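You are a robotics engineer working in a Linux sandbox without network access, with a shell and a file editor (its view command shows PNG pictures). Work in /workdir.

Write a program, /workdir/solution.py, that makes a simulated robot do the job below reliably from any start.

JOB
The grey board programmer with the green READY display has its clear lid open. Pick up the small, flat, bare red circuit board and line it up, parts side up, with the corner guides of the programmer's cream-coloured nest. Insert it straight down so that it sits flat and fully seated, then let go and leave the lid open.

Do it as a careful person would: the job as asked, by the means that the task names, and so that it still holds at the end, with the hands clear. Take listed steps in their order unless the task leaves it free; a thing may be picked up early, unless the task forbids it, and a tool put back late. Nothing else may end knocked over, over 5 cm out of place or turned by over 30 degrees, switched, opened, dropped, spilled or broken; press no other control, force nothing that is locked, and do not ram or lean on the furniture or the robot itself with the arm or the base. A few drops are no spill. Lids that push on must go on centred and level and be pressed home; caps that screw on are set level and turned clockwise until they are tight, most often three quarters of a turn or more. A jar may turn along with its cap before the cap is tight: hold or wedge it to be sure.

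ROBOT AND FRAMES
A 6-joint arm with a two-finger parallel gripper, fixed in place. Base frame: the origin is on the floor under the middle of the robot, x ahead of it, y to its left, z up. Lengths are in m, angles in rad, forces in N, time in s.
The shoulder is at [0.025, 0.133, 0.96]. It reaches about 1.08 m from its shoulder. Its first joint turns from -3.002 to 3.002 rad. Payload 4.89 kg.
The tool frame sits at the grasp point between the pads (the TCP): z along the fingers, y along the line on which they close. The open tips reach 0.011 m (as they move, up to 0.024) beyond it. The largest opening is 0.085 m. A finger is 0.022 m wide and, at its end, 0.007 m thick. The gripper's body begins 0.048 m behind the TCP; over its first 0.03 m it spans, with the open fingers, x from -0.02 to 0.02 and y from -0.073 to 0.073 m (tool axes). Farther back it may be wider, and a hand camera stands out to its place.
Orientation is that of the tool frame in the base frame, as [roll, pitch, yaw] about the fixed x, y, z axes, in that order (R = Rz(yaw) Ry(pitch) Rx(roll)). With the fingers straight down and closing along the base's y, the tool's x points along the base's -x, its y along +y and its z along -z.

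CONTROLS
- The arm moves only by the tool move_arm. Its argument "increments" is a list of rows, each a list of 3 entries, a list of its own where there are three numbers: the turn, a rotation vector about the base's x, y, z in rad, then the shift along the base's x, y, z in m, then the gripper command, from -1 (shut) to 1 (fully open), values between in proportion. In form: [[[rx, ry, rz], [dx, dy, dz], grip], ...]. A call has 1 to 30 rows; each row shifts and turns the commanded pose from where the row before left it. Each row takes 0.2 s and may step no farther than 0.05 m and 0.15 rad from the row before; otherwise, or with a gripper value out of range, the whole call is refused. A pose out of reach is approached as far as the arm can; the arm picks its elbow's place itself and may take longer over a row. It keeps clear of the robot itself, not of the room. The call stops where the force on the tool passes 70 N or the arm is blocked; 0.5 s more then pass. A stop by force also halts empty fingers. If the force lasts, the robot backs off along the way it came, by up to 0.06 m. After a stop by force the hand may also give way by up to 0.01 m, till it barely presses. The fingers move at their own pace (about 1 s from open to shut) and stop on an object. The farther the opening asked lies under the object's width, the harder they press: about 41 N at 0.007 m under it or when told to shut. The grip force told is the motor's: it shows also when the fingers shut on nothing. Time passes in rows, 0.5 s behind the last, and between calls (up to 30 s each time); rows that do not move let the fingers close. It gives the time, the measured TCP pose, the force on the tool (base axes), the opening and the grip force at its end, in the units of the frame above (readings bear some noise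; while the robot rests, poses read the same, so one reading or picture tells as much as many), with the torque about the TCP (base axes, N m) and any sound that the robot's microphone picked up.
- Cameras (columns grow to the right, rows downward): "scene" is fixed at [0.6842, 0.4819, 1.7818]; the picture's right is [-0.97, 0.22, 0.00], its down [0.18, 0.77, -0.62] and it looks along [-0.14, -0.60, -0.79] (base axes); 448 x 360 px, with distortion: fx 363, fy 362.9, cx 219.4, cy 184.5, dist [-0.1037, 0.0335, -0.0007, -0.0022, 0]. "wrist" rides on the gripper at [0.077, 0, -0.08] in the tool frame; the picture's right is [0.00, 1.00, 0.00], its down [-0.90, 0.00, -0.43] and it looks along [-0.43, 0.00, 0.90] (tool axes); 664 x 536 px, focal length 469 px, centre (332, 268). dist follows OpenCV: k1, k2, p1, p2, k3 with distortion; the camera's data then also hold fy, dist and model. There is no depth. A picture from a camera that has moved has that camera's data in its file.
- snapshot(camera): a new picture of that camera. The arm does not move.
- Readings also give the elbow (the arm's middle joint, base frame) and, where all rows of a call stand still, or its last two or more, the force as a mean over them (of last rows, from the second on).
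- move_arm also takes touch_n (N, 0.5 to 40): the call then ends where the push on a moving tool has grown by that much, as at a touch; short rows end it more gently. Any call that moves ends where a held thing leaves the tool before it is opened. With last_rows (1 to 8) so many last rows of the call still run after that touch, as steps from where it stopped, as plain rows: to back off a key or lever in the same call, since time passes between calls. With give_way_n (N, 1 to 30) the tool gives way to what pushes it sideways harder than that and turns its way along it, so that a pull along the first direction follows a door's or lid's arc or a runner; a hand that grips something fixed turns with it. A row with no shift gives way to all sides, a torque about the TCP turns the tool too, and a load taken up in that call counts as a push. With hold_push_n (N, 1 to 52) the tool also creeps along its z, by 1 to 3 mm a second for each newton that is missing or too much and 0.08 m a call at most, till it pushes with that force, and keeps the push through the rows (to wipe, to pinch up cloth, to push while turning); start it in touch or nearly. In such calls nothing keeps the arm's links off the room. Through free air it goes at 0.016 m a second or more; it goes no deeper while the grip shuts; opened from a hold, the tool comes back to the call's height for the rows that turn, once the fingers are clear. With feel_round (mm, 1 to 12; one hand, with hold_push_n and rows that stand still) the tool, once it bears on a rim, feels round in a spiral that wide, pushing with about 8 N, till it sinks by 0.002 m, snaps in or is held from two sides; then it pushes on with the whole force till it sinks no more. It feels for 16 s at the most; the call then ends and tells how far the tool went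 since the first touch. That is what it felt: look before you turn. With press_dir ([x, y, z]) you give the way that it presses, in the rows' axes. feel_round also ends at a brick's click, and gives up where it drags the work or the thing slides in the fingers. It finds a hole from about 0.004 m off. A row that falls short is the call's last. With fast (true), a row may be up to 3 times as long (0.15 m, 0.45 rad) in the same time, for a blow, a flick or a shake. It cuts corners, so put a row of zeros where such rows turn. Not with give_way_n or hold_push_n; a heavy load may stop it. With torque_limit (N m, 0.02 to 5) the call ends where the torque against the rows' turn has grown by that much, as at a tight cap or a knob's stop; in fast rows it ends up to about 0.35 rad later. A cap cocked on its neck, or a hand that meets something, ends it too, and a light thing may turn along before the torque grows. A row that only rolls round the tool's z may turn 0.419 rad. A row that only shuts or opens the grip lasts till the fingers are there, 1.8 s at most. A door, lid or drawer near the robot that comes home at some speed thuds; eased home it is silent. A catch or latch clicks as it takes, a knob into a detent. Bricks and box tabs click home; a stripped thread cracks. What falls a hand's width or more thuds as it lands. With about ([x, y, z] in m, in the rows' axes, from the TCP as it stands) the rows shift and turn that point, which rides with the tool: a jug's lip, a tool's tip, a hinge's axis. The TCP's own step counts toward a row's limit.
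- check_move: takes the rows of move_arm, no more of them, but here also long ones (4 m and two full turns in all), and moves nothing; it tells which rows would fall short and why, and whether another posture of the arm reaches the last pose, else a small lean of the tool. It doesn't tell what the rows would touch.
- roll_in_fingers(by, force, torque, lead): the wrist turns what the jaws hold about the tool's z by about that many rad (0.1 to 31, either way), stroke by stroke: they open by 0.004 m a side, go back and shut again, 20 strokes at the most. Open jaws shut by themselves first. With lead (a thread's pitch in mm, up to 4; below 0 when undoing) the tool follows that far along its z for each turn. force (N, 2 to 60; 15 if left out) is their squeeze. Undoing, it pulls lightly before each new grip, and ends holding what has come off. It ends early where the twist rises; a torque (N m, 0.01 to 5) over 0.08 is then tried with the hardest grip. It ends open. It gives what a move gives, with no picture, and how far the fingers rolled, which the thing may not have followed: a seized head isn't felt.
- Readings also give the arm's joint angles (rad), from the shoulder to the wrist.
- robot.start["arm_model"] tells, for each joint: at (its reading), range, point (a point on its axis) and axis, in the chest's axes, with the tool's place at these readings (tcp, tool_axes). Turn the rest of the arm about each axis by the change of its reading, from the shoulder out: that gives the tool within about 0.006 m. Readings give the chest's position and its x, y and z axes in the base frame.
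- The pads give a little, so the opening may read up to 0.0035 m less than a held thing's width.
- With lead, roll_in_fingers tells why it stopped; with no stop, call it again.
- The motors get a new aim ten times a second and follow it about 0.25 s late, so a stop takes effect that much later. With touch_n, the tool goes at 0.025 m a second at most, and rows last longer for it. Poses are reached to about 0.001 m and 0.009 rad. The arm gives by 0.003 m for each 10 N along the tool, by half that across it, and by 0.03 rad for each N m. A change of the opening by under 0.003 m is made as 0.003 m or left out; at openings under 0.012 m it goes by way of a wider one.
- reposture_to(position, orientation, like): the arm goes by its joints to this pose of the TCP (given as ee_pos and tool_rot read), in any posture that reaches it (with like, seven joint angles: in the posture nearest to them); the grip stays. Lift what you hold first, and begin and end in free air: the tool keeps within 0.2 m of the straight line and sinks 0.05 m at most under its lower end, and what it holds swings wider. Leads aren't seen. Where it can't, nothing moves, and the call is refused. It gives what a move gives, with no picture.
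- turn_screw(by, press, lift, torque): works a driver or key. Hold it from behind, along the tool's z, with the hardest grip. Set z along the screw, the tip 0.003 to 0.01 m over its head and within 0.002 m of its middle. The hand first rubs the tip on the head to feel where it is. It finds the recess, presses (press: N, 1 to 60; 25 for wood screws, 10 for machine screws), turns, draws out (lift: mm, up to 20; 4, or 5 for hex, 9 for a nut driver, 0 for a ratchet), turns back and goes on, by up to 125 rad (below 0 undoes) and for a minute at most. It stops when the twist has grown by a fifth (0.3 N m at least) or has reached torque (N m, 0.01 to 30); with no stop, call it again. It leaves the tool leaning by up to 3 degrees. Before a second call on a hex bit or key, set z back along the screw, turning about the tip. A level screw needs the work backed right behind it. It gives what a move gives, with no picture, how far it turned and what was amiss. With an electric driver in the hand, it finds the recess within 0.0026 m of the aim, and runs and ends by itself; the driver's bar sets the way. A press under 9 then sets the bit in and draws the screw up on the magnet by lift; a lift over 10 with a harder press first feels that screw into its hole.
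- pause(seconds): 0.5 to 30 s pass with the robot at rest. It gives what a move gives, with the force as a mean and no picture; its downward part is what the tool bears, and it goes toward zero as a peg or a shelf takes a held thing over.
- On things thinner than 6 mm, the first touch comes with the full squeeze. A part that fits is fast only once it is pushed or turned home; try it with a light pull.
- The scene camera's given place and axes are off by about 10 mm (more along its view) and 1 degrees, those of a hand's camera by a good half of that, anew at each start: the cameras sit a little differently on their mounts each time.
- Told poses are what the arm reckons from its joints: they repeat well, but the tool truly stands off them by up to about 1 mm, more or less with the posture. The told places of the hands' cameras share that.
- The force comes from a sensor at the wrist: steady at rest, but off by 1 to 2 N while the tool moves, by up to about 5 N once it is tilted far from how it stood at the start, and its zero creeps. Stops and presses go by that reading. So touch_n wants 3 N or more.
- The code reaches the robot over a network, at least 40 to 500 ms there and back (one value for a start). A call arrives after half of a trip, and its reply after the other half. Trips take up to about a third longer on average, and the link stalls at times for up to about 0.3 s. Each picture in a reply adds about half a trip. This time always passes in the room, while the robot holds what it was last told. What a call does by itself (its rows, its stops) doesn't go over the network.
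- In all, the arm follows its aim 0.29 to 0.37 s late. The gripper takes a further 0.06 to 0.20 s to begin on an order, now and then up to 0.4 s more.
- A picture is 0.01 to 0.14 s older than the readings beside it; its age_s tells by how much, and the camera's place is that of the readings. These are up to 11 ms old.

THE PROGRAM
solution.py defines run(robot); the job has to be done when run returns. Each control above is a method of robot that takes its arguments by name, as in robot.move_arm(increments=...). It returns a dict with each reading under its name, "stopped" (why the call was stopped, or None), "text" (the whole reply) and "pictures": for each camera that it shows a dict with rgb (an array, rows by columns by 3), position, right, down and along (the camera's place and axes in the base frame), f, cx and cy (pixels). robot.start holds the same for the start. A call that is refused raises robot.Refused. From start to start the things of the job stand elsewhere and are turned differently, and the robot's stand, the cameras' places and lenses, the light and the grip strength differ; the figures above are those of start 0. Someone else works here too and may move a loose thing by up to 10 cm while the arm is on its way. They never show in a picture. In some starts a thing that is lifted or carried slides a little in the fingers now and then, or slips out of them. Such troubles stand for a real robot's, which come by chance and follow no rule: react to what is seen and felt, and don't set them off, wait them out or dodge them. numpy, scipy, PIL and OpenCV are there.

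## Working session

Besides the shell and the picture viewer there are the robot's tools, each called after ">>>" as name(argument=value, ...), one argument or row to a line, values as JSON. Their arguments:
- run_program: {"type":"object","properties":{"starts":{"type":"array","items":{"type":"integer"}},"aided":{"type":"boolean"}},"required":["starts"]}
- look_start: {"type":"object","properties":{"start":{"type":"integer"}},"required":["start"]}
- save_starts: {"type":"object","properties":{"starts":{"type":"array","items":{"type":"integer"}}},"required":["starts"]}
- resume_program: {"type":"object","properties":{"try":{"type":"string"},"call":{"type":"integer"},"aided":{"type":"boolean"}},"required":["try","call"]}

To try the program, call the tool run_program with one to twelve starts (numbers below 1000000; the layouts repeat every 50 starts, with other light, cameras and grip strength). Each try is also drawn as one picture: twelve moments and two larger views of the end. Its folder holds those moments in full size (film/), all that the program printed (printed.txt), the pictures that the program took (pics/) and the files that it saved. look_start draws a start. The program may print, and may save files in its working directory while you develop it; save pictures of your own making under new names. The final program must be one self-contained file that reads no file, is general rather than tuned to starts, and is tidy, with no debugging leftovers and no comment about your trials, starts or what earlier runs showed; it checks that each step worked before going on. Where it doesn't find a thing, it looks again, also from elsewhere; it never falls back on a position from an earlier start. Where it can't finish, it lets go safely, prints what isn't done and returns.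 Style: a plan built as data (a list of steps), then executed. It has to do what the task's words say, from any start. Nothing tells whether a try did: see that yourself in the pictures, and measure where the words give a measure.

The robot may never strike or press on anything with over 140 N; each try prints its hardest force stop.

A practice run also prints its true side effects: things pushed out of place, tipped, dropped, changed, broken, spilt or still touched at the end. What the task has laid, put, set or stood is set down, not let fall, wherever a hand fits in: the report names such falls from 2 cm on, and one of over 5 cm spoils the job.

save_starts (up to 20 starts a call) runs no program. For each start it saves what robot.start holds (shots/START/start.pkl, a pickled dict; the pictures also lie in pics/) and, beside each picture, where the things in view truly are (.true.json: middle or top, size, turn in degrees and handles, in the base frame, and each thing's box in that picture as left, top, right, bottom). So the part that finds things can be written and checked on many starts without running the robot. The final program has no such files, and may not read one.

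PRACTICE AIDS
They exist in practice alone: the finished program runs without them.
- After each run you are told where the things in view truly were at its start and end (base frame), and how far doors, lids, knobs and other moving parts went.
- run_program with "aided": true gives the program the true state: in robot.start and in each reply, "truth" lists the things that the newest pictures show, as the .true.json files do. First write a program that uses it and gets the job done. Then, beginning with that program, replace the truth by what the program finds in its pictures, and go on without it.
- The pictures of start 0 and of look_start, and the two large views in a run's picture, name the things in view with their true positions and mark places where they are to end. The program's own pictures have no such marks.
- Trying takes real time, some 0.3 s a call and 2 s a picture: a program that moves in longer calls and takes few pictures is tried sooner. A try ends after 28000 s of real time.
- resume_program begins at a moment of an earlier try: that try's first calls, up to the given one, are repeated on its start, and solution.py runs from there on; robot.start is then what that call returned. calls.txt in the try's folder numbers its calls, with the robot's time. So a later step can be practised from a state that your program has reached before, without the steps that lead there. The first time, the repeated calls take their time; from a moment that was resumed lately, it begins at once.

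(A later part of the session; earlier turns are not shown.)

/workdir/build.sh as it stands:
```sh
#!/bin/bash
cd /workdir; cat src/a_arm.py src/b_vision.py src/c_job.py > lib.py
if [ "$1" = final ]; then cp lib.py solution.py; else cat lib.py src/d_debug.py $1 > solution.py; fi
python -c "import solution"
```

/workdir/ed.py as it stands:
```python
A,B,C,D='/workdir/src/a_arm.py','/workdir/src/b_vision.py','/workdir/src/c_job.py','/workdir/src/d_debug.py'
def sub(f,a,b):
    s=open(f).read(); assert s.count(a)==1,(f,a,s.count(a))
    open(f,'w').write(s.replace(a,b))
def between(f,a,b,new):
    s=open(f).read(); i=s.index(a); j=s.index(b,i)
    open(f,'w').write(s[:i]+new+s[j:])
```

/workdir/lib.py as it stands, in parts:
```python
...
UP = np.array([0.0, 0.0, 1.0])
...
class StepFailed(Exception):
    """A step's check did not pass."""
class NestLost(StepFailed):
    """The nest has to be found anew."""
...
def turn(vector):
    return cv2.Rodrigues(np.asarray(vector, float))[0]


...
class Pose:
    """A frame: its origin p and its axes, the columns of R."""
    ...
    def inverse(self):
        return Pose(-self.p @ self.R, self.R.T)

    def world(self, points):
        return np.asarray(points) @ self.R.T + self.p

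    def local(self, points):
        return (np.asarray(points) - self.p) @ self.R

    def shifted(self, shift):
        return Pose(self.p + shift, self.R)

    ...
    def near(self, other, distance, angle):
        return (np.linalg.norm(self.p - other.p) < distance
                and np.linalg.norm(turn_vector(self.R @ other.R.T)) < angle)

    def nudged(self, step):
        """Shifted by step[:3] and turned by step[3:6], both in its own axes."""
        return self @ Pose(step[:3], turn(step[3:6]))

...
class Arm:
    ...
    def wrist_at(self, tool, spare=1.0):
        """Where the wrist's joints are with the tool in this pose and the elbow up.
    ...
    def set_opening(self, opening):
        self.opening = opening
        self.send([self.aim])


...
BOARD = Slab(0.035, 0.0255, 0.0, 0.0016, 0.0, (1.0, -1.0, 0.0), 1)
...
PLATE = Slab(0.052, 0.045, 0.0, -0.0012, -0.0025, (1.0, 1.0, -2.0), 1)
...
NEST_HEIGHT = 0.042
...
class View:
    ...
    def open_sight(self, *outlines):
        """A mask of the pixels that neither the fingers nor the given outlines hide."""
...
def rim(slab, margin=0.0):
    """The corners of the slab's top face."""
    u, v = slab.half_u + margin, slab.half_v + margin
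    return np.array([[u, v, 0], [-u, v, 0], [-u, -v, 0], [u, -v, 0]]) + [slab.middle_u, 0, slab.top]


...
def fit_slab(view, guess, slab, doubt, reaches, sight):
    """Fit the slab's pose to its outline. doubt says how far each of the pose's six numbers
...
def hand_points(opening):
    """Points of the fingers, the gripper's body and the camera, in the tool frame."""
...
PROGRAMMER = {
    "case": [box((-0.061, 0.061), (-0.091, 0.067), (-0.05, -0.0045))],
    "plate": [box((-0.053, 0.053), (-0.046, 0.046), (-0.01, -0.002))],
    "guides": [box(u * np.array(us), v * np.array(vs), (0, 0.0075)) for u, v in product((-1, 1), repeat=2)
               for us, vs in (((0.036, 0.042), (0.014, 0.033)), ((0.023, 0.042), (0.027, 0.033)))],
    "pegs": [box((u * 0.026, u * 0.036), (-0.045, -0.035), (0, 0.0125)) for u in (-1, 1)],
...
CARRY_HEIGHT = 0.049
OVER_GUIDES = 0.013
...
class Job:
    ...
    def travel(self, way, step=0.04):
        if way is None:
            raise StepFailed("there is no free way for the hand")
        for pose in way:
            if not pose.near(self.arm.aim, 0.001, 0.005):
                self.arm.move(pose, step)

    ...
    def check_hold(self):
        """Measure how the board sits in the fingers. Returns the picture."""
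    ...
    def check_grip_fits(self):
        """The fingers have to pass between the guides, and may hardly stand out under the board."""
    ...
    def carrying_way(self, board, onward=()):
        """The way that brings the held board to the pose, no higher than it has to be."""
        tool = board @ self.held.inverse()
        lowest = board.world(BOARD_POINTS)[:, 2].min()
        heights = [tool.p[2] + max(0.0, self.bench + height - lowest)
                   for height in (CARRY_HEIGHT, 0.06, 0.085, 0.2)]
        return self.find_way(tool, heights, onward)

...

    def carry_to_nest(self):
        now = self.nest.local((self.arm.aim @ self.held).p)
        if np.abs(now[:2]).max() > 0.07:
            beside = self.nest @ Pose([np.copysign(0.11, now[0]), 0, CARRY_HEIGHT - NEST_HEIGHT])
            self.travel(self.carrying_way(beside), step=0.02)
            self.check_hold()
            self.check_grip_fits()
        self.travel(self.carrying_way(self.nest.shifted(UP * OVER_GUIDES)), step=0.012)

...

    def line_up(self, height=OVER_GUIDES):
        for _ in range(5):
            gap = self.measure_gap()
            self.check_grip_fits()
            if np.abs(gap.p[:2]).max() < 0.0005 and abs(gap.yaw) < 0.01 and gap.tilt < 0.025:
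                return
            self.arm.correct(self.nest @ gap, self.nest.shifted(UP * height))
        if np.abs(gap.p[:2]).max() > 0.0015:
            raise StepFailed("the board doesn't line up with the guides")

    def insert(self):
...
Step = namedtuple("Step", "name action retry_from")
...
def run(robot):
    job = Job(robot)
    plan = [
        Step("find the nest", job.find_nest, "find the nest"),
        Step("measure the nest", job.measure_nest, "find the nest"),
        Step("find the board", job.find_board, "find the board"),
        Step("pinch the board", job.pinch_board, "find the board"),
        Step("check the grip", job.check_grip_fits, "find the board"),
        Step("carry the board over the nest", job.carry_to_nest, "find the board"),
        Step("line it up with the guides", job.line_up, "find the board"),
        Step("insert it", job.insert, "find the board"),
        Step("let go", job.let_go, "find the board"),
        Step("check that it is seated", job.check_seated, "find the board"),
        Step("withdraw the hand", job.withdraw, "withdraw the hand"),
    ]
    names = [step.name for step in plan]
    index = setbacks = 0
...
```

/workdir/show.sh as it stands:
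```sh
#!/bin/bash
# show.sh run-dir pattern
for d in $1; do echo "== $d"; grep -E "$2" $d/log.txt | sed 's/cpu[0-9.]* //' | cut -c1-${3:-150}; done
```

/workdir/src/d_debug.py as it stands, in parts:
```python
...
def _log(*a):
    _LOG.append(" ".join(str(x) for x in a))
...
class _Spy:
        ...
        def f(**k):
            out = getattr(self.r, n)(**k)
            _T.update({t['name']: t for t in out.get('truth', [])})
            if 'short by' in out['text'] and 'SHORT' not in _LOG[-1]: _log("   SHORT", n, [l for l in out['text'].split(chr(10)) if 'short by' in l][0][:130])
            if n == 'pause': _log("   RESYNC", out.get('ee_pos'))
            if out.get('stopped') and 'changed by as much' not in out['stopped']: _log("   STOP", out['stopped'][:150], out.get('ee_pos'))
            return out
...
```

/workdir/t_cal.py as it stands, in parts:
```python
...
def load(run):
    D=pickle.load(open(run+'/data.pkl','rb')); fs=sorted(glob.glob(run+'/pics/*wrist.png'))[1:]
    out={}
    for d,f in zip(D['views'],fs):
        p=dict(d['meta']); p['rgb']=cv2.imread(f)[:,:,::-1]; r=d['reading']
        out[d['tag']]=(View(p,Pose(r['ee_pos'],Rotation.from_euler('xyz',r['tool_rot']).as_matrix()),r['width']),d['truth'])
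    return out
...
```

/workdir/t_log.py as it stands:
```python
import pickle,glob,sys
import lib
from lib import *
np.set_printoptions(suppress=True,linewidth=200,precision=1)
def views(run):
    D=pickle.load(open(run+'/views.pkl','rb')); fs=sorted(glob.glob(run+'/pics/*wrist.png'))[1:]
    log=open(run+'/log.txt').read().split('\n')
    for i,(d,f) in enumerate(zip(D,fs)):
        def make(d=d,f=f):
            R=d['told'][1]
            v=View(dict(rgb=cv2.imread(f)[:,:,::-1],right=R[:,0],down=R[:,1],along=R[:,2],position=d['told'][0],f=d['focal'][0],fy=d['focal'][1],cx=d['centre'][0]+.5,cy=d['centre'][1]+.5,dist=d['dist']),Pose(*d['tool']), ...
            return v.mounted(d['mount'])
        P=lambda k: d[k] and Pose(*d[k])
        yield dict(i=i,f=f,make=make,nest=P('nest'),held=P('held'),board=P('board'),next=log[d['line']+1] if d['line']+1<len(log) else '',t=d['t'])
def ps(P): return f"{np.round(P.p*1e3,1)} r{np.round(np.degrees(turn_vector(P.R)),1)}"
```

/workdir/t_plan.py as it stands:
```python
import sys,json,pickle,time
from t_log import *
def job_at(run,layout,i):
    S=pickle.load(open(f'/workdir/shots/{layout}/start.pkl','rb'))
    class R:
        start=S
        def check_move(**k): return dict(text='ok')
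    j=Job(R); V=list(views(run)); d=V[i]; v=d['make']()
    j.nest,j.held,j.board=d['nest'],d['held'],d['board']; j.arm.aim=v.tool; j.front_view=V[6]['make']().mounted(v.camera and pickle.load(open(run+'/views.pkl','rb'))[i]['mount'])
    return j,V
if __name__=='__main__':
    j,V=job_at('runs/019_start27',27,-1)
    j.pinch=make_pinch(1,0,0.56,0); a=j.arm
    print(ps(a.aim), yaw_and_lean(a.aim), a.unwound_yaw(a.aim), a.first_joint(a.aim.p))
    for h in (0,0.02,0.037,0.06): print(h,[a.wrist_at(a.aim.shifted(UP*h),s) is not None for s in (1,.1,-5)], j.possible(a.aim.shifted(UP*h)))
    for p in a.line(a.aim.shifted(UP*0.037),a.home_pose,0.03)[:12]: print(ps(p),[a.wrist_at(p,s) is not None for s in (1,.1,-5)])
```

View /tmp/a.png

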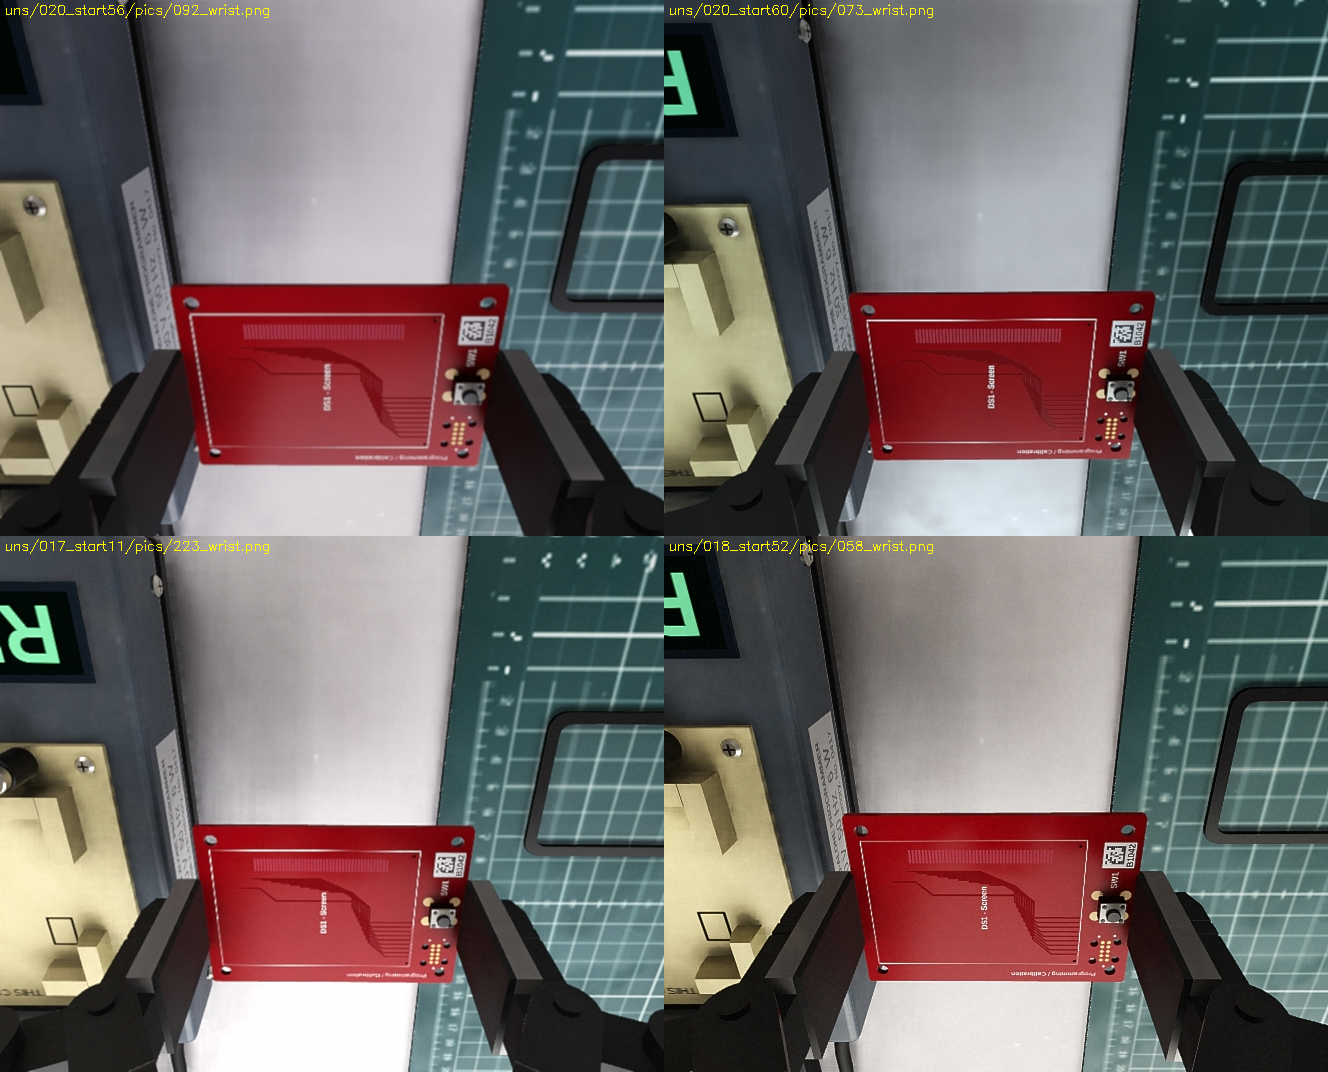

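```bash
cd /workdir && cat > /tmp/b.py <<'E'
import sys; sys.path.insert(0,'/workdir')
from t_log import *
rng=np.random.default_rng(0)
def test(v,nest,board):
    sight=v.open_sight(board.world(rim(BOARD,0.002)))
    n,share,counts=fit_slab(v,nest,PLATE,[0.003]*3+[0.003,0.003,0.02],(24,12,6,3,2),sight)
    return round(float(share),2),counts.tolist(),round(float(np.linalg.norm(n.p-nest.p))*1e3,1)
miss=0;tot=0
for run in sorted(glob.glob('runs/01[789]_*')+glob.glob('runs/020_*')):
    for d in views(run):
        if d['held'] is None: continue
        T=pickle.load(open(run+'/views.pkl','rb'))[d['i']]['tool']
        b=Pose(*T)@d['held']; p=d['nest'].local(b.p)
        if abs(p[0]+0.11)<0.004 and abs(p[1])<0.004 and p[2]>0:
            v=d['make'](); out=test(v,d['nest'],b); bad=[]
            for k in range(10):
                a=rng.uniform(0,6.28); r=rng.uniform(0.012,0.06)
                o=test(v,d['nest'].nudged([r*np.cos(a),r*np.sin(a),0,0,0,rng.normal()*0.1]),b); tot+=1
                if o[0]>0.5 and sum(o[1])>=10 and o[2]<5: bad.append((round(r*np.cos(a)*1e3),round(r*np.sin(a)*1e3),o[0])); miss+=1
            print(run[5:],out,bad); break
print(miss,tot)
E
python /tmp/b.py
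```

```text
017_start11 (0.95, [0, 13, 6, 0], 0.1) []
017_start5 (1.0, [0, 12, 4, 0], 0.6) []
017_start7 (0.94, [0, 13, 4, 0], 0.4) []
017_start9 (0.82, [0, 13, 5, 0], 0.2) []
018_start52 (0.81, [0, 9, 4, 0], 0.0) []
018_start54 (1.0, [0, 13, 6, 0], 0.4) [(4, -26, 0.54)]
018_start65 (1.0, [0, 14, 2, 0], 0.2) []
018_start69 (0.86, [0, 13, 5, 0], 0.6) [(-20, 0, 0.79), (-19, -10, 0.52)]
018_start74 (1.0, [0, 14, 5, 0], 0.3) []
018_start79 (0.88, [0, 11, 4, 0], 0.5) []
019_start127 (1.0, [0, 13, 3, 0], 0.2) [(-4, -25, 0.67)]
019_start72 (0.79, [0, 10, 5, 0], 0.3) []
020_start27 (1.0, [0, 13, 3, 0], 0.4) []
020_start56 (1.0, [0, 13, 2, 0], 0.9) [(3, -20, 0.79)]
020_start60 (1.0, [0, 13, 4, 0], 0.6) [(-4, -37, 0.52)]
020_start64 (1.0, [0, 14, 0, 0], 0.2) [(3, 15, 0.83), (5, 14, 0.91)]
020_start77 (0.95, [0, 14, 6, 0], 0.1) [(-1, 13, 0.78)]
9 170
```

```bash
cd /workdir && python - <<'E'
import sys; sys.path.insert(0,'/workdir')
from ed import *
between(C,'    def carry_to_nest(self):','    def line_up(','''    def trace_plate(self, view):
        """Fit the nest to what the picture shows of its plate round the held board."""
        sight = view.open_sight((view.tool @ self.held).world(rim(BOARD, 0.002)))
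        return fit_slab(view, self.nest, PLATE, [0.003] * 3 + [0.003, 0.003, 0.02], (24, 12, 6, 3, 2), sight)

    def carry_beside_nest(self):
        now = self.nest.local((self.arm.aim @ self.held).p)
        if np.abs(now[:2]).max() > 0.07:
            beside = self.nest @ Pose([np.copysign(0.11, now[0]), 0, CARRY_HEIGHT - NEST_HEIGHT])
            self.travel(self.carrying_way(beside), step=0.02)
            nest, share, _ = self.trace_plate(self.check_hold())
            if share < 0.55 or not nest.near(self.nest, 0.005, 0.05):
                raise NestLost("the nest isn't where it was")
            self.check_grip_fits()

    def carry_to_nest(self):
        self.travel(self.carrying_way(self.nest.shifted(UP * OVER_GUIDES)), step=0.012)

    def measure_gap(self):
        """The held board's pose in the nest's frame, with both taken from one picture."""
        view = self.check_hold()
        nest, _, counts = self.trace_plate(view)
        if counts[1:].min() < 4:
            raise NestLost("the nest isn't where it was")
        return nest.inverse() @ view.tool @ self.held

''')
sub(C,'''        Step("carry the board over the nest",''','''        Step("carry the board to the programmer", job.carry_beside_nest, "find the board"),
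        Step("carry it over the nest",''')
E
cat > src/e_drop.py <<'E'

# practice only: let the board fall on the way over the programmer
_carry = Job.carry_to_nest
_drops = []
def _carry_drop(self):
    if len(_drops) >= 4: return _carry(self)
    rng = np.random.default_rng(int(self.scene.rgb.sum()) + len(_drops))
    u = rng.uniform(-0.1, 0.0); _drops.append(u)
    self.travel(self.carrying_way(self.nest @ Pose([u, rng.normal() * 0.003, OVER_GUIDES], turn(UP * rng.normal() * 0.1))), 0.02)
    self.arm.set_opening(0.074); self.arm.reading["width"] = 0.062
    _log(f"DROP at u={u*1e3:.0f}")
    raise StepFailed("practice drop")
Job.carry_to_nest = _carry_drop
MOST_SETBACKS = 25
E
./build.sh src/e_drop.py
```

```text
(no output)
```

>>> run_program(
  starts=[100,102,105,108,112],
)

```text
start 100: the program ran to its end; ended at 729 s after 571 calls; force stops 0; side effects: none; picture: runs/021_start100/film.png
truly, at the start (base frame, m): circuit board middle [0.907, -0.015, 0.906], turned 136.0 degrees; programmer's nest top [0.797, -0.2, 0.942], turned -90.0 degrees; flash button middle [0.727, -0.243, 0.943], slid to -0.0 (shut 0.0, open 0.002)
truly, at the end (base frame, m): circuit board middle [0.797, -0.2, 0.945], turned -90.0 degrees; programmer's nest top [0.797, -0.2, 0.942], turned -90.0 degrees; flash button middle [0.727, -0.243, 0.943], slid to -0.0 (shut 0.0, open 0.002)
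truly, parts that move: flash button slides from 0 (shut) to 2 (open) mm: -0 at the start, -0 to -0 on the way, -0 at the end; programmer lid turns from 0 (shut) to 105 (open) degrees: 105 at the start, 103 to 105 on the way, 103.2 at the end; hand pump plunger slides from 0 (shut) to 35 (open) mm: -0 at the start, -0 to -0 on the way, -0 at the end; red vent tap turns from 0 (shut) to 90 (open) degrees: 90 at the start, 90 to 90 on the way, 90 at the end; board test button slides from 0 (shut) to 0 (open) mm: -0 at the start, -0 to -0 on the way, -0 at the end; ribbed union nut turns from 0 (shut) to 360 (open) degrees: 0 at the start, 0 to 0 on the way, 0 at the end
pinch the board: the board isn't where it was
check the grip: this grip doesn't fit the nest, so the board is laid down for a new one
carry the board to the programmer: stopped in row 8: the held thing left the tool
pinch the board: the board isn't where it was
check the grip: this grip doesn't fit the nest, so the board is laid down for a new one
carry it over the nest: practice drop
check the grip: the board is parts down, so it is laid down to be turned over
carry the board to the programmer: stopped in row 21: the held thing left the tool
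check the grip: this grip doesn't fit the nest, so the board is laid down for a new one
carry the board to the programmer: stopped in row 8: the held thing left the tool
check the grip: this grip doesn't fit the nest, so the board is laid down for a new one
carry it over the nest: practice drop
check the grip: the board is parts down, so it is laid down to be turned over
empty the hand: stopped in row 4: the held thing left the tool
pinch the board: the board isn't where it was
check the grip: the board is parts down, so it is laid down to be turned over
empty the hand: stopped in row 1: the held thing left the tool
check the grip: the board is parts down, so it is laid down to be turned over
carry the board to the programmer: stopped in row 13: the held thing left the tool
carry it over the nest: practice drop
check the grip: the board is parts down, so it is laid down to be turned over
carry it over the nest: practice drop
check the grip: this grip doesn't fit the nest, so the board is laid down for a new one
empty the hand: stopped in row 8: the held thing left the tool
The board is seated in the nest and the lid is open.

start 102: the program ran to its end; ended at 369 s after 284 calls; force stops 0; side effects: none; picture: runs/021_start102/film.png
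truly, at the start (base frame, m): circuit board middle [0.849, -0.104, 0.906], turned -63.0 degrees; programmer's nest top [0.797, -0.3, 0.942], turned -90.0 degrees; display lens middle [0.78, -0.08, 0.904], turned -90.0 degrees; probe lead plug middle [0.82, 0.171, 0.905], turned 76.0 degrees; white probe lead middle [0.845, 0.185, 0.905]; four-pin plug middle [0.917, 0.002, 0.905], turned 20.0 degrees
truly, at the end (base frame, m): circuit board middle [0.797, -0.3, 0.945], turned -90.0 degrees; programmer's nest top [0.797, -0.3, 0.942], turned -90.0 degrees; display lens middle [0.78, -0.08, 0.904], turned -90.0 degrees; white probe lead middle [0.845, 0.185, 0.905]; four-pin plug middle [0.917, 0.002, 0.905], turned 20.0 degrees
truly, parts that move: programmer lid turns from 0 (shut) to 105 (open) degrees: 105 at the start, 105 to 105 on the way, 105 at the end; flash button slides from 0 (shut) to 2 (open) mm: -0 at the start, -0 to -0 on the way, -0 at the end; hand pump plunger slides from 0 (shut) to 35 (open) mm: -0 at the start, -0 to -0 on the way, -0 at the end; red vent tap turns from 0 (shut) to 90 (open) degrees: 90 at the start, 90 to 90 on the way, 90 at the end; ribbed union nut turns from 0 (shut) to 360 (open) degrees: -0 at the start, -0 to -0 on the way, -0 at the end; board test button slides from 0 (shut) to 0 (open) mm: -0 at the start, -0 to -0 on the way, -0 at the end
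carry it over the nest: practice drop
check the grip: the board is parts down, so it is laid down to be turned over
carry it over the nest: practice drop
check the grip: this grip doesn't fit the nest, so the board is laid down for a new one
carry it over the nest: practice drop
pinch the board: the board isn't where it was
check the grip: this grip doesn't fit the nest, so the board is laid down for a new one
carry it over the nest: practice drop
check the grip: this grip doesn't fit the nest, so the board is laid down for a new one
The board is seated in the nest and the lid is open.

start 105: the program ran to its end; ended at 391 s after 285 calls; force stops 0; side effects: none; picture: runs/021_start105/film.png
truly, at the start (base frame, m): circuit board middle [0.857, 0.052, 0.906], turned 27.0 degrees; programmer's nest top [0.847, -0.25, 0.942], turned -90.0 degrees
truly, at the end (base frame, m): circuit board middle [0.847, -0.25, 0.945], turned -90.0 degrees; programmer's nest top [0.847, -0.25, 0.942], turned -90.0 degrees
truly, parts that move: programmer lid turns from 0 (shut) to 105 (open) degrees: 105 at the start, 105 to 105 on the way, 105 at the end; flash button slides from 0 (shut) to 2 (open) mm: -0 at the start, -0 to -0 on the way, -0 at the end; hand pump plunger slides from 0 (shut) to 35 (open) mm: -0 at the start, -0 to -0 on the way, -0 at the end; red vent tap turns from 0 (shut) to 90 (open) degrees: 90 at the start, 90 to 90 on the way, 90 at the end; ribbed union nut turns from 0 (shut) to 360 (open) degrees: -0 at the start, -0 to -0 on the way, -0 at the end; meter power button slides from 0 (shut) to 1 (open) mm: -0 at the start, -0 to -0 on the way, -0 at the end; board test button slides from 0 (shut) to 0 (open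) mm: -0 at the start, -0 to -0 on the way, -0 at the end; grey union nut turns from 0 (shut) to 360 (open) degrees: 0 at the start, 0 to 0 on the way, 0 at the end
carry it over the nest: practice drop
check the grip: the board is parts down, so it is laid down to be turned over
carry it over the nest: practice drop
check the grip: this grip doesn't fit the nest, so the board is laid down for a new one
carry it over the nest: practice drop
pinch the board: the board isn't where it was
check the grip: this grip doesn't fit the nest, so the board is laid down for a new one
carry it over the nest: practice drop
check the grip: the board is parts down, so it is laid down to be turned over
The board is seated in the nest and the lid is open.

start 108: the program ran to its end; ended at 314 s after 256 calls; force stops 0; side effects: none; picture: runs/021_start108/film.png
truly, at the start (base frame, m): circuit board middle [0.904, -0.021, 0.906], turned 4.0 degrees; programmer's nest top [0.847, -0.3, 0.942], turned -90.0 degrees; flash button middle [0.777, -0.343, 0.943], slid to -0.0 (shut 0.0, open 0.002)
truly, at the end (base frame, m): circuit board middle [0.847, -0.3, 0.945], turned -90.0 degrees; programmer's nest top [0.847, -0.3, 0.942], turned -90.0 degrees; flash button middle [0.777, -0.343, 0.943], slid to -0.0 (shut 0.0, open 0.002)
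truly, parts that move: flash button slides from 0 (shut) to 2 (open) mm: -0 at the start, -0 to -0 on the way, -0 at the end; programmer lid turns from 0 (shut) to 105 (open) degrees: 105 at the start, 105 to 105 on the way, 105 at the end; hand pump plunger slides from 0 (shut) to 35 (open) mm: -0 at the start, -0 to -0 on the way, -0 at the end; red vent tap turns from 0 (shut) to 90 (open) degrees: 90 at the start, 90 to 90 on the way, 90 at the end; ribbed union nut turns from 0 (shut) to 360 (open) degrees: -0 at the start, -0 to -0 on the way, -0 at the end; board test button slides from 0 (shut) to 0 (open) mm: -0 at the start, -0 to -0 on the way, -0 at the end
carry it over the nest: practice drop
pinch the board: the board isn't where it was
check the grip: this grip doesn't fit the nest, so the board is laid down for a new one
carry it over the nest: practice drop
carry it over the nest: practice drop
check the grip: this grip doesn't fit the nest, so the board is laid down for a new one
carry it over the nest: practice drop
check the grip: this grip doesn't fit the nest, so the board is laid down for a new one
The board is seated in the nest and the lid is open.

start 112: the program ran to its end; ended at 602 s after 460 calls; force stops 0; side effects: none; picture: runs/021_start112/film.png
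truly, at the start (base frame, m): circuit board middle [0.852, -0.012, 0.906], turned -34.0 degrees; programmer's nest top [0.747, -0.25, 0.942], turned -90.0 degrees
truly, at the end (base frame, m): circuit board middle [0.747, -0.252, 0.945], turned -90.0 degrees; programmer's nest top [0.747, -0.252, 0.942], turned -90.0 degrees; probe lead plug middle [0.77, 0.221, 0.905], turned 76.0 degrees
truly, parts that move: programmer lid turns from 0 (shut) to 105 (open) degrees: 105 at the start, 105 to 105 on the way, 105 at the end; hand pump plunger slides from 0 (shut) to 35 (open) mm: -0 at the start, -0 to -0 on the way, -0 at the end; red vent tap turns from 0 (shut) to 90 (open) degrees: 90 at the start, 90 to 90 on the way, 90 at the end; flash button slides from 0 (shut) to 2 (open) mm: -0 at the start, -0 to -0 on the way, -0 at the end; ribbed union nut turns from 0 (shut) to 360 (open) degrees: -0 at the start, -0 to -0 on the way, -0 at the end; board test button slides from 0 (shut) to 0 (open) mm: -0 at the start, -0 to -0 on the way, -0 at the end
carry the board to the programmer: stopped in row 9: the held thing left the tool
check the grip: this grip doesn't fit the nest, so the board is laid down for a new one
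carry it over the nest: practice drop
check the grip: this grip doesn't fit the nest, so the board is laid down for a new one
carry the board to the programmer: stopped in row 8: the held thing left the tool
pinch the board: the board isn't where it was
check the grip: this grip doesn't fit the nest, so the board is laid down for a new one
carry it over the nest: practice drop
check the grip: this grip doesn't fit the nest, so the board is laid down for a new one
empty the hand: stopped in row 10: the held thing left the tool
carry it over the nest: practice drop
check the grip: this grip doesn't fit the nest, so the board is laid down for a new one
carry it over the nest: practice drop
check the grip: this grip doesn't fit the nest, so the board is laid down for a new one
carry the board to the programmer: stopped in row 2: the held thing left the tool
carry it over the nest: stopped in row 4: the held thing left the tool
check the grip: this grip doesn't fit the nest, so the board is laid down for a new one
The board is seated in the nest and the lid is open.
```

```bash
cd /workdir && ./show.sh "runs/021_start100" "DROP|find_board|choose_pinch|choose_spot|RESYNC|SHORT" 100 | sed 's/ nest \[.*//; s/q.slide.lean//; s/  */ /g'; ./show.sh "runs/021_start112" "DROP|find_board|choose_pinch" 120 | sed 's/q.slide.lean//; s/  */ /g'
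```

```text
== runs/021_start100
29s find_board up [-184.7 110.3 -39.5] r[ 0. 0. -133.5]
29s choose_pinch (0, 0, 0.0, 0) way 3
42s find_board up [-224.6 162.9 -39.5] r[ 0.2 0.1 -154.5]
42s choose_pinch (0, 12, -0.14, 0) way 3
62s choose_spot [-100. -150. -42.] r[0. 0. 0.] tool tilt 8 way 3
81s find_board up [ -98.7 -152.6 -41.9] r[ 0.1 0. -0.1]
81s choose_pinch (0, 0, 0.0, 0) way 3
106s find_board up [-104.5 -38.3 -41.9] r[-0. 0.2 -3.5]
106s choose_pinch (1, 0, 0.0, 0) way 3
123s find_board up [-104.4 -38.1 -42. ] r[-0. -0.1 -3.6]
123s choose_pinch (3, 0, 0.0, 0) way 3
141s choose_spot [-100. -150. -42.] r[0. 0. 0.] tool tilt 0 way 3
159s find_board up [ -98.9 -147.8 -41.9] r[ 0.1 0. -0.2]
159s choose_pinch (0, 0, 0.0, 0) way 3
DROP at u=-66
188s find_board DOWN [-128.9 2.7 -41.3] r[ -1.4 0.5 172.6]
188s choose_pinch turning 1 way 3
208s choose_spot [-150. -175. -42.] r[ 0. 0. -30.] tool tilt 62 way 3
232s find_board up [-176.6 -160.4 -41.9] r[ 0.2 -0. 150.2]
232s choose_pinch (0, 0, 0.0, 0) way 3
262s find_board up [-117. -15.4 -41.6] r[ 0. 0.6 14.8]
262s choose_pinch (1, 0, 0.0, 0) way 3
279s choose_spot [-100. -150. -42.] r[0. 0. 0.] tool tilt 1 way 3
298s find_board up [ -98.1 -149.5 -41.9] r[ 0.1 0. -0.2]
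298s choose_pinch (0, 0, 0.0, 0) way 3
323s find_board up [-107.4 -2.4 -41.9] r[ 0. -0.1 3.5]
323s choose_pinch (1, 0, 0.0, 0) way 3
340s choose_spot [-150. -175. -42.] r[0. 0. 0.] tool tilt 0 way 3
359s find_board up [-146.7 -176.2 -41.9] r[ 0.1 -0.1 -0.2]
359s choose_pinch (0, 0, 0.0, 0) way 3
DROP at u=-62
390s find_board DOWN [-126.7 -62.7 -39.5] r[ -2.2 4.6 -106.2]
390s choose_pinch turning 0 way 3
406s choose_spot [-150. -175. -42.] r[ 0. 0. 180.] tool tilt 71 way 3
433s find_board DOWN [-121.6 -66.5 -39.6] r[ -0.9 4. -102. ]
433s choose_pinch turning 0 way 3
448s find_board DOWN [-121.8 -66.5 -39.6] r[ -1. 4. -101.9]
448s choose_pinch turning 3 way 3
467s choose_spot [-100. -150. -42.] r[ -0. -0. -120.] tool tilt 62 way 3
480s find_board DOWN [-140.7 -65.8 -38.7] r[ 5.3 3. 97.3]
480s choose_pinch turning 7 way 3
500s choose_spot [-100. -150. -42.] r[ 0. 0. 30.] tool tilt 61 way 3
525s find_board up [ -81.6 -172.2 -41.5] r[ 0.3 0.8 -150.1]
525s choose_pinch (0, 0, 0.0, 0) way 3
 RESYNC [0.6246, -0.1243, 1.0907]
557s find_board up [-95.2 -86.6 -41.8] r[ -0.1 0.2 -63.7]
557s choose_pinch (0, 0, 0.0, 0) way 3
DROP at u=-60
587s find_board DOWN [-111.8 6.7 -39. ] r[ -7. 0.9 176.8]
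587s choose_pinch turning 0 way 3
605s choose_spot [-150. -175. -42.] r[ 0. 0. 180.] tool tilt 71 way 3
627s find_board up [-117.6 -173.3 -41.8] r[ 0.2 -0.2 0.5]
627s choose_pinch (0, 0, 0.0, 0) way 3
DROP at u=-44
654s find_board up [-72.8 0.3 -15. ] r[ 0.1 -50.4 -0.1]
654s choose_pinch (1, 0, 0.14, 0) way 3
673s choose_spot [-100. -150. -42.] r[0. 0. 0.] tool tilt 8 way 3
687s find_board up [-120.1 -87. -41.6] r[ 0.6 0.5 57.6]
687s choose_pinch (0, 0, 0.0, 0) way 3
== runs/021_start112
32s find_board up [-238. 104.6 -39.7] r[-0.2 0.1 56.5] nest [ 748.4 -250.2] 
32s choose_pinch (0, 0, 0.0, 0) way 3
62s find_board up [-115.2 15.5 -41.8] r[-0.2 0.2 10.5] nest [ 748.4 -250.2] 
62s choose_pinch (3, 0, 0.0, 0) way 3
99s find_board up [-100.8 -149.3 -42. ] r[0. 0. 0.1] nest [ 748.4 -250.2] 
99s choose_pinch (0, 0, 0.0, 0) way 3
DROP at u=-14
130s find_board up [-15.4 0.4 3.6] r[-0.4 9. -4. ] nest [ 748.4 -250.2] 
130s choose_pinch (0, 0, 0.0, 0) way 3
164s find_board up [-100.6 -150.3 -42. ] r[ 0. -0. -0.5] nest [ 748.4 -250.2] 
164s choose_pinch (0, 0, 0.0, 0) way 3
192s find_board up [-101. -39.4 -41.9] r[ 0.1 -0. -3.4] nest [ 748.4 -250.2] 
192s choose_pinch (1, 0, 0.0, 0) way 3
210s find_board up [-101. -39. -41.9] r[ 0.1 0. -3.4] nest [ 748.4 -250.2] 
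210s choose_pinch (3, 0, 0.0, 0) way 3
248s find_board up [-101.1 -150.6 -41.9] r[ 0.1 -0.1 -0.2] nest [ 748.4 -250.2] 
248s choose_pinch (0, 0, 0.0, 0) way 3
DROP at u=-73
279s find_board up [-73.2 5.5 -14.9] r[ -0.1 -50.6 0.1] nest [ 748.4 -250.2] 
279s choose_pinch (1, 0, 0.14, 0) way 3
316s find_board up [ -51.6 -127.3 -41.9] r[ 0.1 -0.1 -1.5] nest [ 748.4 -250.2] 
316s choose_pinch (0, 0, 0.0, 0) way 3
DROP at u=-43
350s find_board up [-105.8 -10.4 -41.8] r[ -0.1 0.2 -10. ] nest [ 748.4 -250.2] 
350s choose_pinch (1, 0, 0.0, 0) way 3
391s find_board up [-148.5 -174.1 -42. ] r[ 0. -0. -0.1] nest [ 748.4 -250.2] 
391s choose_pinch (0, 0, 0.0, 0) way 3
DROP at u=-3
423s find_board up [-3.1 2.9 3.7] r[ 0. -0. -0.] nest [ 748.4 -250.2] 
423s choose_pinch (0, 0, -0.14, 0) way 3
458s find_board up [ -50.2 -174.6 -41.9] r[ 0. -0.1 0.5] nest [ 748.4 -250.2] 
458s choose_pinch (0, 0, 0.0, 0) way 3
483s find_board up [ -32.4 -175.5 -41.7] r[ 0.1 -0.4 -0.7] nest [ 748.4 -250.2] 
483s choose_pinch (0, 0, 0.0, 0) way 3
515s find_board up [-109.2 12. -41.9] r[-0. 0.1 7.3] nest [ 748.4 -250.2] 
515s choose_pinch (3, 0, 0.0, 0) way 3
554s find_board up [-151.4 -173.9 -41.9] r[ 0. -0.1 -0. ] nest [ 748.4 -250.2] 
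554s choose_pinch (0, 0, 0.0, 0) way 3
```

```bash
cd /workdir && cat > /tmp/l.py <<'E'
import sys; sys.path.insert(0,'/workdir')
from t_plan import *
run='runs/021_start100'
j,V=job_at(run,0,-1); a=j.arm
D=pickle.load(open(run+'/views.pkl','rb'))
def dist(pts,nest,names):
    q=nest.local(pts); return min(np.linalg.norm(np.maximum(np.abs(f.world(q))-h,0),axis=1).min() for n in names for f,h in PROGRAMMER[n])
for i,d in enumerate(D):
    if d['nest'] is None: continue
    T=Pose(*d['tool']); N=Pose(*d['nest'])
    w=a.wrist_at(T,0)
    axis=T.world([[0,0,-z] for z in np.arange(0.2,0.3,0.02)])
    dh=dist(T.world(hand_points(0.085)),N,['lid']); dw=dist(np.vstack([axis]+([w] if w is not None else [])),N,['lid'])
    if dh<0.03 and np.abs(N.local(T.p)[:2]).max()>0.02 or dw<0.1: print(i,round(d['t']),np.round(N.local(T.p)*1e3),'tilt',round(np.degrees(T.tilt)),'hand',round(dh*1e3),'wrist',round(dw*1e3))
E
python /tmp/l.py; awk '{printf "%s:%s ", $1,$2} NR%40==0{print ""}' runs/021_start100/calls.txt | awk '{print $1}' | tr '\n' ' '
```

```text
29 178 [-112.   -0.   22.] tilt 0 hand 18 wrist 138
41 271 [-119.  -17.  -11.] tilt 1 hand 19 wrist 132
42 279 [-119.  -16.  -11.] tilt 1 hand 18 wrist 131
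49 332 [-109.   -3.  -11.] tilt 0 hand 23 wrist 118
50 340 [-108.   -3.  -11.] tilt 0 hand 23 wrist 119
55 379 [-112.   -1.   23.] tilt 0 hand 19 wrist 139
87 577 [-111.   -0.   22.] tilt 0 hand 17 wrist 137
97 646 [-111.    1.   22.] tilt 0 hand 17 wrist 138
107 709 [-111.   -0.   22.] tilt 0 hand 17 wrist 137
1:2.1 41:42.4 81:100.5 121:153.7 161:197.2 201:261.6 241:317.6 281:371.9 321:413.9 361:454.4 401:507.9 441:566.3 481:618.9 521:670.3 561:717.8 
```

```bash
cd /workdir && ls && wc -l src/*.py && cat build.sh && cat src/a_arm.py
```

```text
build.sh
bundle0.py
ed.py
lib.py
mont.py
pics
rect0.py
runs
shots
show.sh
solution.py
src
start0
t_cal.py
t_clutter.py
t_draw.py
t_flat.py
t_frame.py
t_hold.py
t_log.py
t_model.py
t_model2.py
t_pick.py
t_plan.py
t_scene.py
t_seat.py
tile.py
zoom.py
  249 src/a_arm.py
  343 src/b_vision.py
  570 src/c_job.py
   70 src/d_debug.py
   14 src/e_drop.py
   14 src/e_flip.py
    8 src/e_probe.py
 1268 total
#!/bin/bash
cd /workdir; cat src/a_arm.py src/b_vision.py src/c_job.py > lib.py
if [ "$1" = final ]; then cp lib.py solution.py; else cat lib.py src/d_debug.py $1 > solution.py; fi
python -c "import solution"
"""Put the bare red circuit board into the nest of the board programmer.

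Frames: the nest's and the board's own frames have u along the long side and v along the
short side. The board sits right when both coincide: its pads then lie over the printed
mark, at -u and +v, and +v points at the lid.
"""
from collections import namedtuple
from functools import lru_cache
from itertools import product

import cv2
import numpy as np
from scipy.ndimage import gaussian_filter1d, map_coordinates
from scipy.optimize import least_squares
from scipy.spatial.transform import Rotation

UP = np.array([0.0, 0.0, 1.0])
FINGERS_DOWN = np.diag([-1.0, 1.0, -1.0])
FULL_OPENING = 0.085


class StepFailed(Exception):
    """A step's check did not pass."""


class NestLost(StepFailed):
    """The nest has to be found anew."""


# ---------------------------------------------------------------- geometry

def turn(vector):
    return cv2.Rodrigues(np.asarray(vector, float))[0]


def turn_vector(matrix):
    return Rotation.from_matrix(matrix).as_rotvec()


def wrap(angle):
    return (angle + np.pi) % (2 * np.pi) - np.pi


class Pose:
    """A frame: its origin p and its axes, the columns of R."""

    def __init__(self, p, R=np.eye(3)):
        self.p, self.R = np.array(p, float), np.array(R, float)

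    @classmethod
    def level(cls, p, yaw):
        return cls(p, turn(UP * yaw))

    def __matmul__(self, other):
        return Pose(self.world(other.p), self.R @ other.R)

    def inverse(self):
        return Pose(-self.p @ self.R, self.R.T)

    def world(self, points):
        return np.asarray(points) @ self.R.T + self.p

    def local(self, points):
        return (np.asarray(points) - self.p) @ self.R

    def shifted(self, shift):
        return Pose(self.p + shift, self.R)

    def at_height(self, z):
        return self.shifted(UP * (z - self.p[2]))

    def near(self, other, distance, angle):
        return (np.linalg.norm(self.p - other.p) < distance
                and np.linalg.norm(turn_vector(self.R @ other.R.T)) < angle)

    def nudged(self, step):
        """Shifted by step[:3] and turned by step[3:6], both in its own axes."""
        return self @ Pose(step[:3], turn(step[3:6]))

    @property
    def yaw(self):
        return np.arctan2(self.R[1, 0], self.R[0, 0])

    @property
    def tilt(self):
        return np.arccos(min(1.0, abs(self.R[2, 2])))


def tool_pose(p, yaw, lean=(0.0, 0.0, 0.0)):
    """Fingers down, the camera looking towards yaw, then leant by a rotation vector."""
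    return Pose(p, turn(lean) @ turn(UP * yaw) @ FINGERS_DOWN)


def yaw_and_lean(tool):
    axis = np.cross(-UP, tool.R[:, 2])
    size = np.linalg.norm(axis)
    lean = axis / max(size, 1e-9) * np.arctan2(size, -tool.R[2, 2])
    return Pose(tool.p, turn(-lean) @ tool.R @ FINGERS_DOWN).yaw, lean


def tip_reach(opening):
    """How far the fingertips stand beyond the TCP; they swing on a linkage."""
    return np.interp(opening, [0.0, 0.03, 0.05, 0.064, 0.07, 0.077, 0.085],
                     [0.024, 0.0235, 0.0206, 0.0177, 0.0162, 0.0138, 0.011])


# ---------------------------------------------------------------- the arm

class Arm:
    """Moves the tool, and keeps track of the commanded and the measured pose."""

    JOINTS = [0, 1, 3, 4, 5, 6]
    MARGIN = np.array([0.05, 0.05, 0.2, 0.05, 0.05, 0.04])
    MOST_WRIST_BEND = 2.55  # beyond it the hand comes near the forearm

    def __init__(self, robot):
        self.robot, self.reading = robot, robot.start
        self.opening = FULL_OPENING
        self.aim = self.pose
        model = robot.start["arm_model"]
        chest = Pose(robot.start["chest position"], np.transpose(robot.start["chest axes"]))
        self.home = np.array(model["at"])[self.JOINTS]
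        self.limits = np.array(model["range"])[self.JOINTS]
        self.points = chest.world(np.array(model["point"])[self.JOINTS])
        self.axes = np.array(model["axis"])[self.JOINTS] @ chest.R.T
        self.home_pose = self.pose

    @property
    def pose(self):
        axes = Rotation.from_euler("xyz", self.reading["tool_rot"]).as_matrix()
        return Pose(self.reading["ee_pos"], axes)

    def outward(self, p):
        """The level direction from the arm's first axis to p."""
        away = (p - self.points[0]) * [1, 1, 0]
        return away / np.linalg.norm(away)

    def bearing(self, p):
        return np.arctan2(*self.outward(p)[1::-1])

    def first_joint(self, p):
        side = (self.home_pose.p - self.points[0]) @ self.axes[1]
        distance = np.linalg.norm((p - self.points[0])[:2])
        return self.bearing(p) - np.arcsin(min(1.0, side / distance))

    def unwound_yaw(self, tool):
        """The tool's yaw, counted the way round that the last joint can turn."""
        middle = self.first_joint(tool.p)
        return middle + wrap(yaw_and_lean(tool)[0] - middle)

    def forward(self, joints):
        moved, points, axes = Pose(np.zeros(3)), [], []
        for angle, point, axis in zip(joints - self.home, self.points, self.axes):
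            points.append(moved.world(point))
            axes.append(moved.R @ axis)
            R = turn(axis * angle)
            moved = moved @ Pose(point - R @ point, R)
        return moved @ self.home_pose, np.array(points), np.array(axes)

    def wrist_at(self, tool, spare=1.0):
        """Where the wrist's joints are with the tool in this pose and the elbow up.
        None if the pose is out of reach, or a joint has less than spare times its margin left."""
        first = self.first_joint(tool.p)
        joints = np.array([first, 0.6, 1.0, 1.6, np.pi / 2, first - self.unwound_yaw(tool)])
        for _ in range(25):
            at, points, axes = self.forward(joints)
            error = np.r_[tool.p - at.p, turn_vector(tool.R @ at.R.T)]
            if np.linalg.norm(error) < 2e-4:
                play = np.minimum(joints - self.limits[:, 0], self.limits[:, 1] - joints)
                free = np.all(play > spare * self.MARGIN) and joints[4] < self.MOST_WRIST_BEND
                return points[3:5] if free else None
            J = np.vstack([np.cross(axes, at.p - points).T, axes.T])
            step = np.linalg.solve(J.T @ J + 1e-5 * np.eye(6), J.T @ error)
            joints = joints + step * min(1.0, 0.3 / np.abs(step).max())
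        return None

    def rows(self, poses):
        grip = float(2 * self.opening / FULL_OPENING - 1)
        return [[turn_vector(b.R @ a.R.T).tolist(), (b.p - a.p).tolist(), grip]
                for a, b in zip([self.aim] + poses, poses)]

    def allows(self, corners):
        """Whether the robot's own check passes the way through these poses."""
        poses = [pose for a, b in zip([self.aim] + corners, corners) for pose in self.line(a, b, 0.3, 0.45)]
        return "fall short" not in self.robot.check_move(increments=self.rows(poses[:30]))["text"]

    def send(self, poses, **options):
        """One call through the poses. Returns why it was stopped, if it was."""
        try:
            self.reading = self.robot.move_arm(increments=self.rows(poses), **options)
        except self.robot.Refused as refusal:
            raise StepFailed(str(refusal)) from None
        stopped = self.reading["stopped"] or ""
        if "row's line" in stopped:
            way = poses[-1].p - self.aim.p
            self.aim = self.aim.shifted(way * ((self.pose.p - self.aim.p) @ way) / (way @ way))
        elif stopped or "out of reach" in self.reading["text"]:
            self.aim = self.pose
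            if not stopped and not self.pose.near(poses[-1], 0.003, 0.015):
                raise StepFailed("the arm can't reach its aim")
        else:
            self.aim = poses[-1]
        return stopped

    def line(self, start, goal, step, turn_step=0.13):
        """The poses along the straight way to the goal."""
        yaws = self.unwound_yaw(start), self.unwound_yaw(goal)
        leans = yaw_and_lean(start)[1], yaw_and_lean(goal)[1]
        angle = abs(yaws[1] - yaws[0]) + np.linalg.norm(leans[1] - leans[0])
        count = int(max(1, np.ceil(np.linalg.norm(goal.p - start.p) / step),
                        np.ceil(angle / turn_step)))
        return [tool_pose(start.p + s * (goal.p - start.p), yaws[0] + s * (yaws[1] - yaws[0]),
                          leans[0] + s * (leans[1] - leans[0]))
                for s in np.arange(1, count + 1) / count]

    def move(self, goal, step=0.04):
        for _ in range(2):
            poses = self.line(self.aim, goal, step)
            for first in range(0, len(poses), 30):
                stopped = self.send(poses[first:first + 30])
                if stopped:
                    raise StepFailed(stopped.split(";")[0])
            if self.pose.near(goal, 0.004, 0.03):
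                return
            self.reading = self.robot.pause(seconds=0.5)
            self.aim = self.pose
        raise StepFailed("the arm fell short of its aim")

    def correct(self, now, wanted):
        """Move the tool so that a thing that rides with it gets from one pose to another.
        Turns that would be lost in the joints' play are left out."""
        spin = turn_vector(wanted.R @ now.R.T)
        spin[:2] *= np.linalg.norm(spin[:2]) > 0.02
        spin[2] *= abs(spin[2]) > 0.006
        self.move(Pose(wanted.p, turn(spin) @ now.R) @ now.inverse() @ self.aim, step=0.005)

    def feel(self, shift, step, force=3.5):
        """Shift the tool until it touches something. Tells whether it did."""
        shift = np.asarray(shift, float)
        count = int(np.clip(np.ceil(np.linalg.norm(shift) / step), 1, 30))
        poses = [self.aim.shifted(shift * (k + 1) / count) for k in range(count)]
        stopped = self.send(poses, touch_n=force)
        if "left the tool" in stopped:
            raise StepFailed("the board left the fingers")
        return bool(stopped)

    def set_opening(self, opening):
        self.opening = opening
        self.send([self.aim])
```

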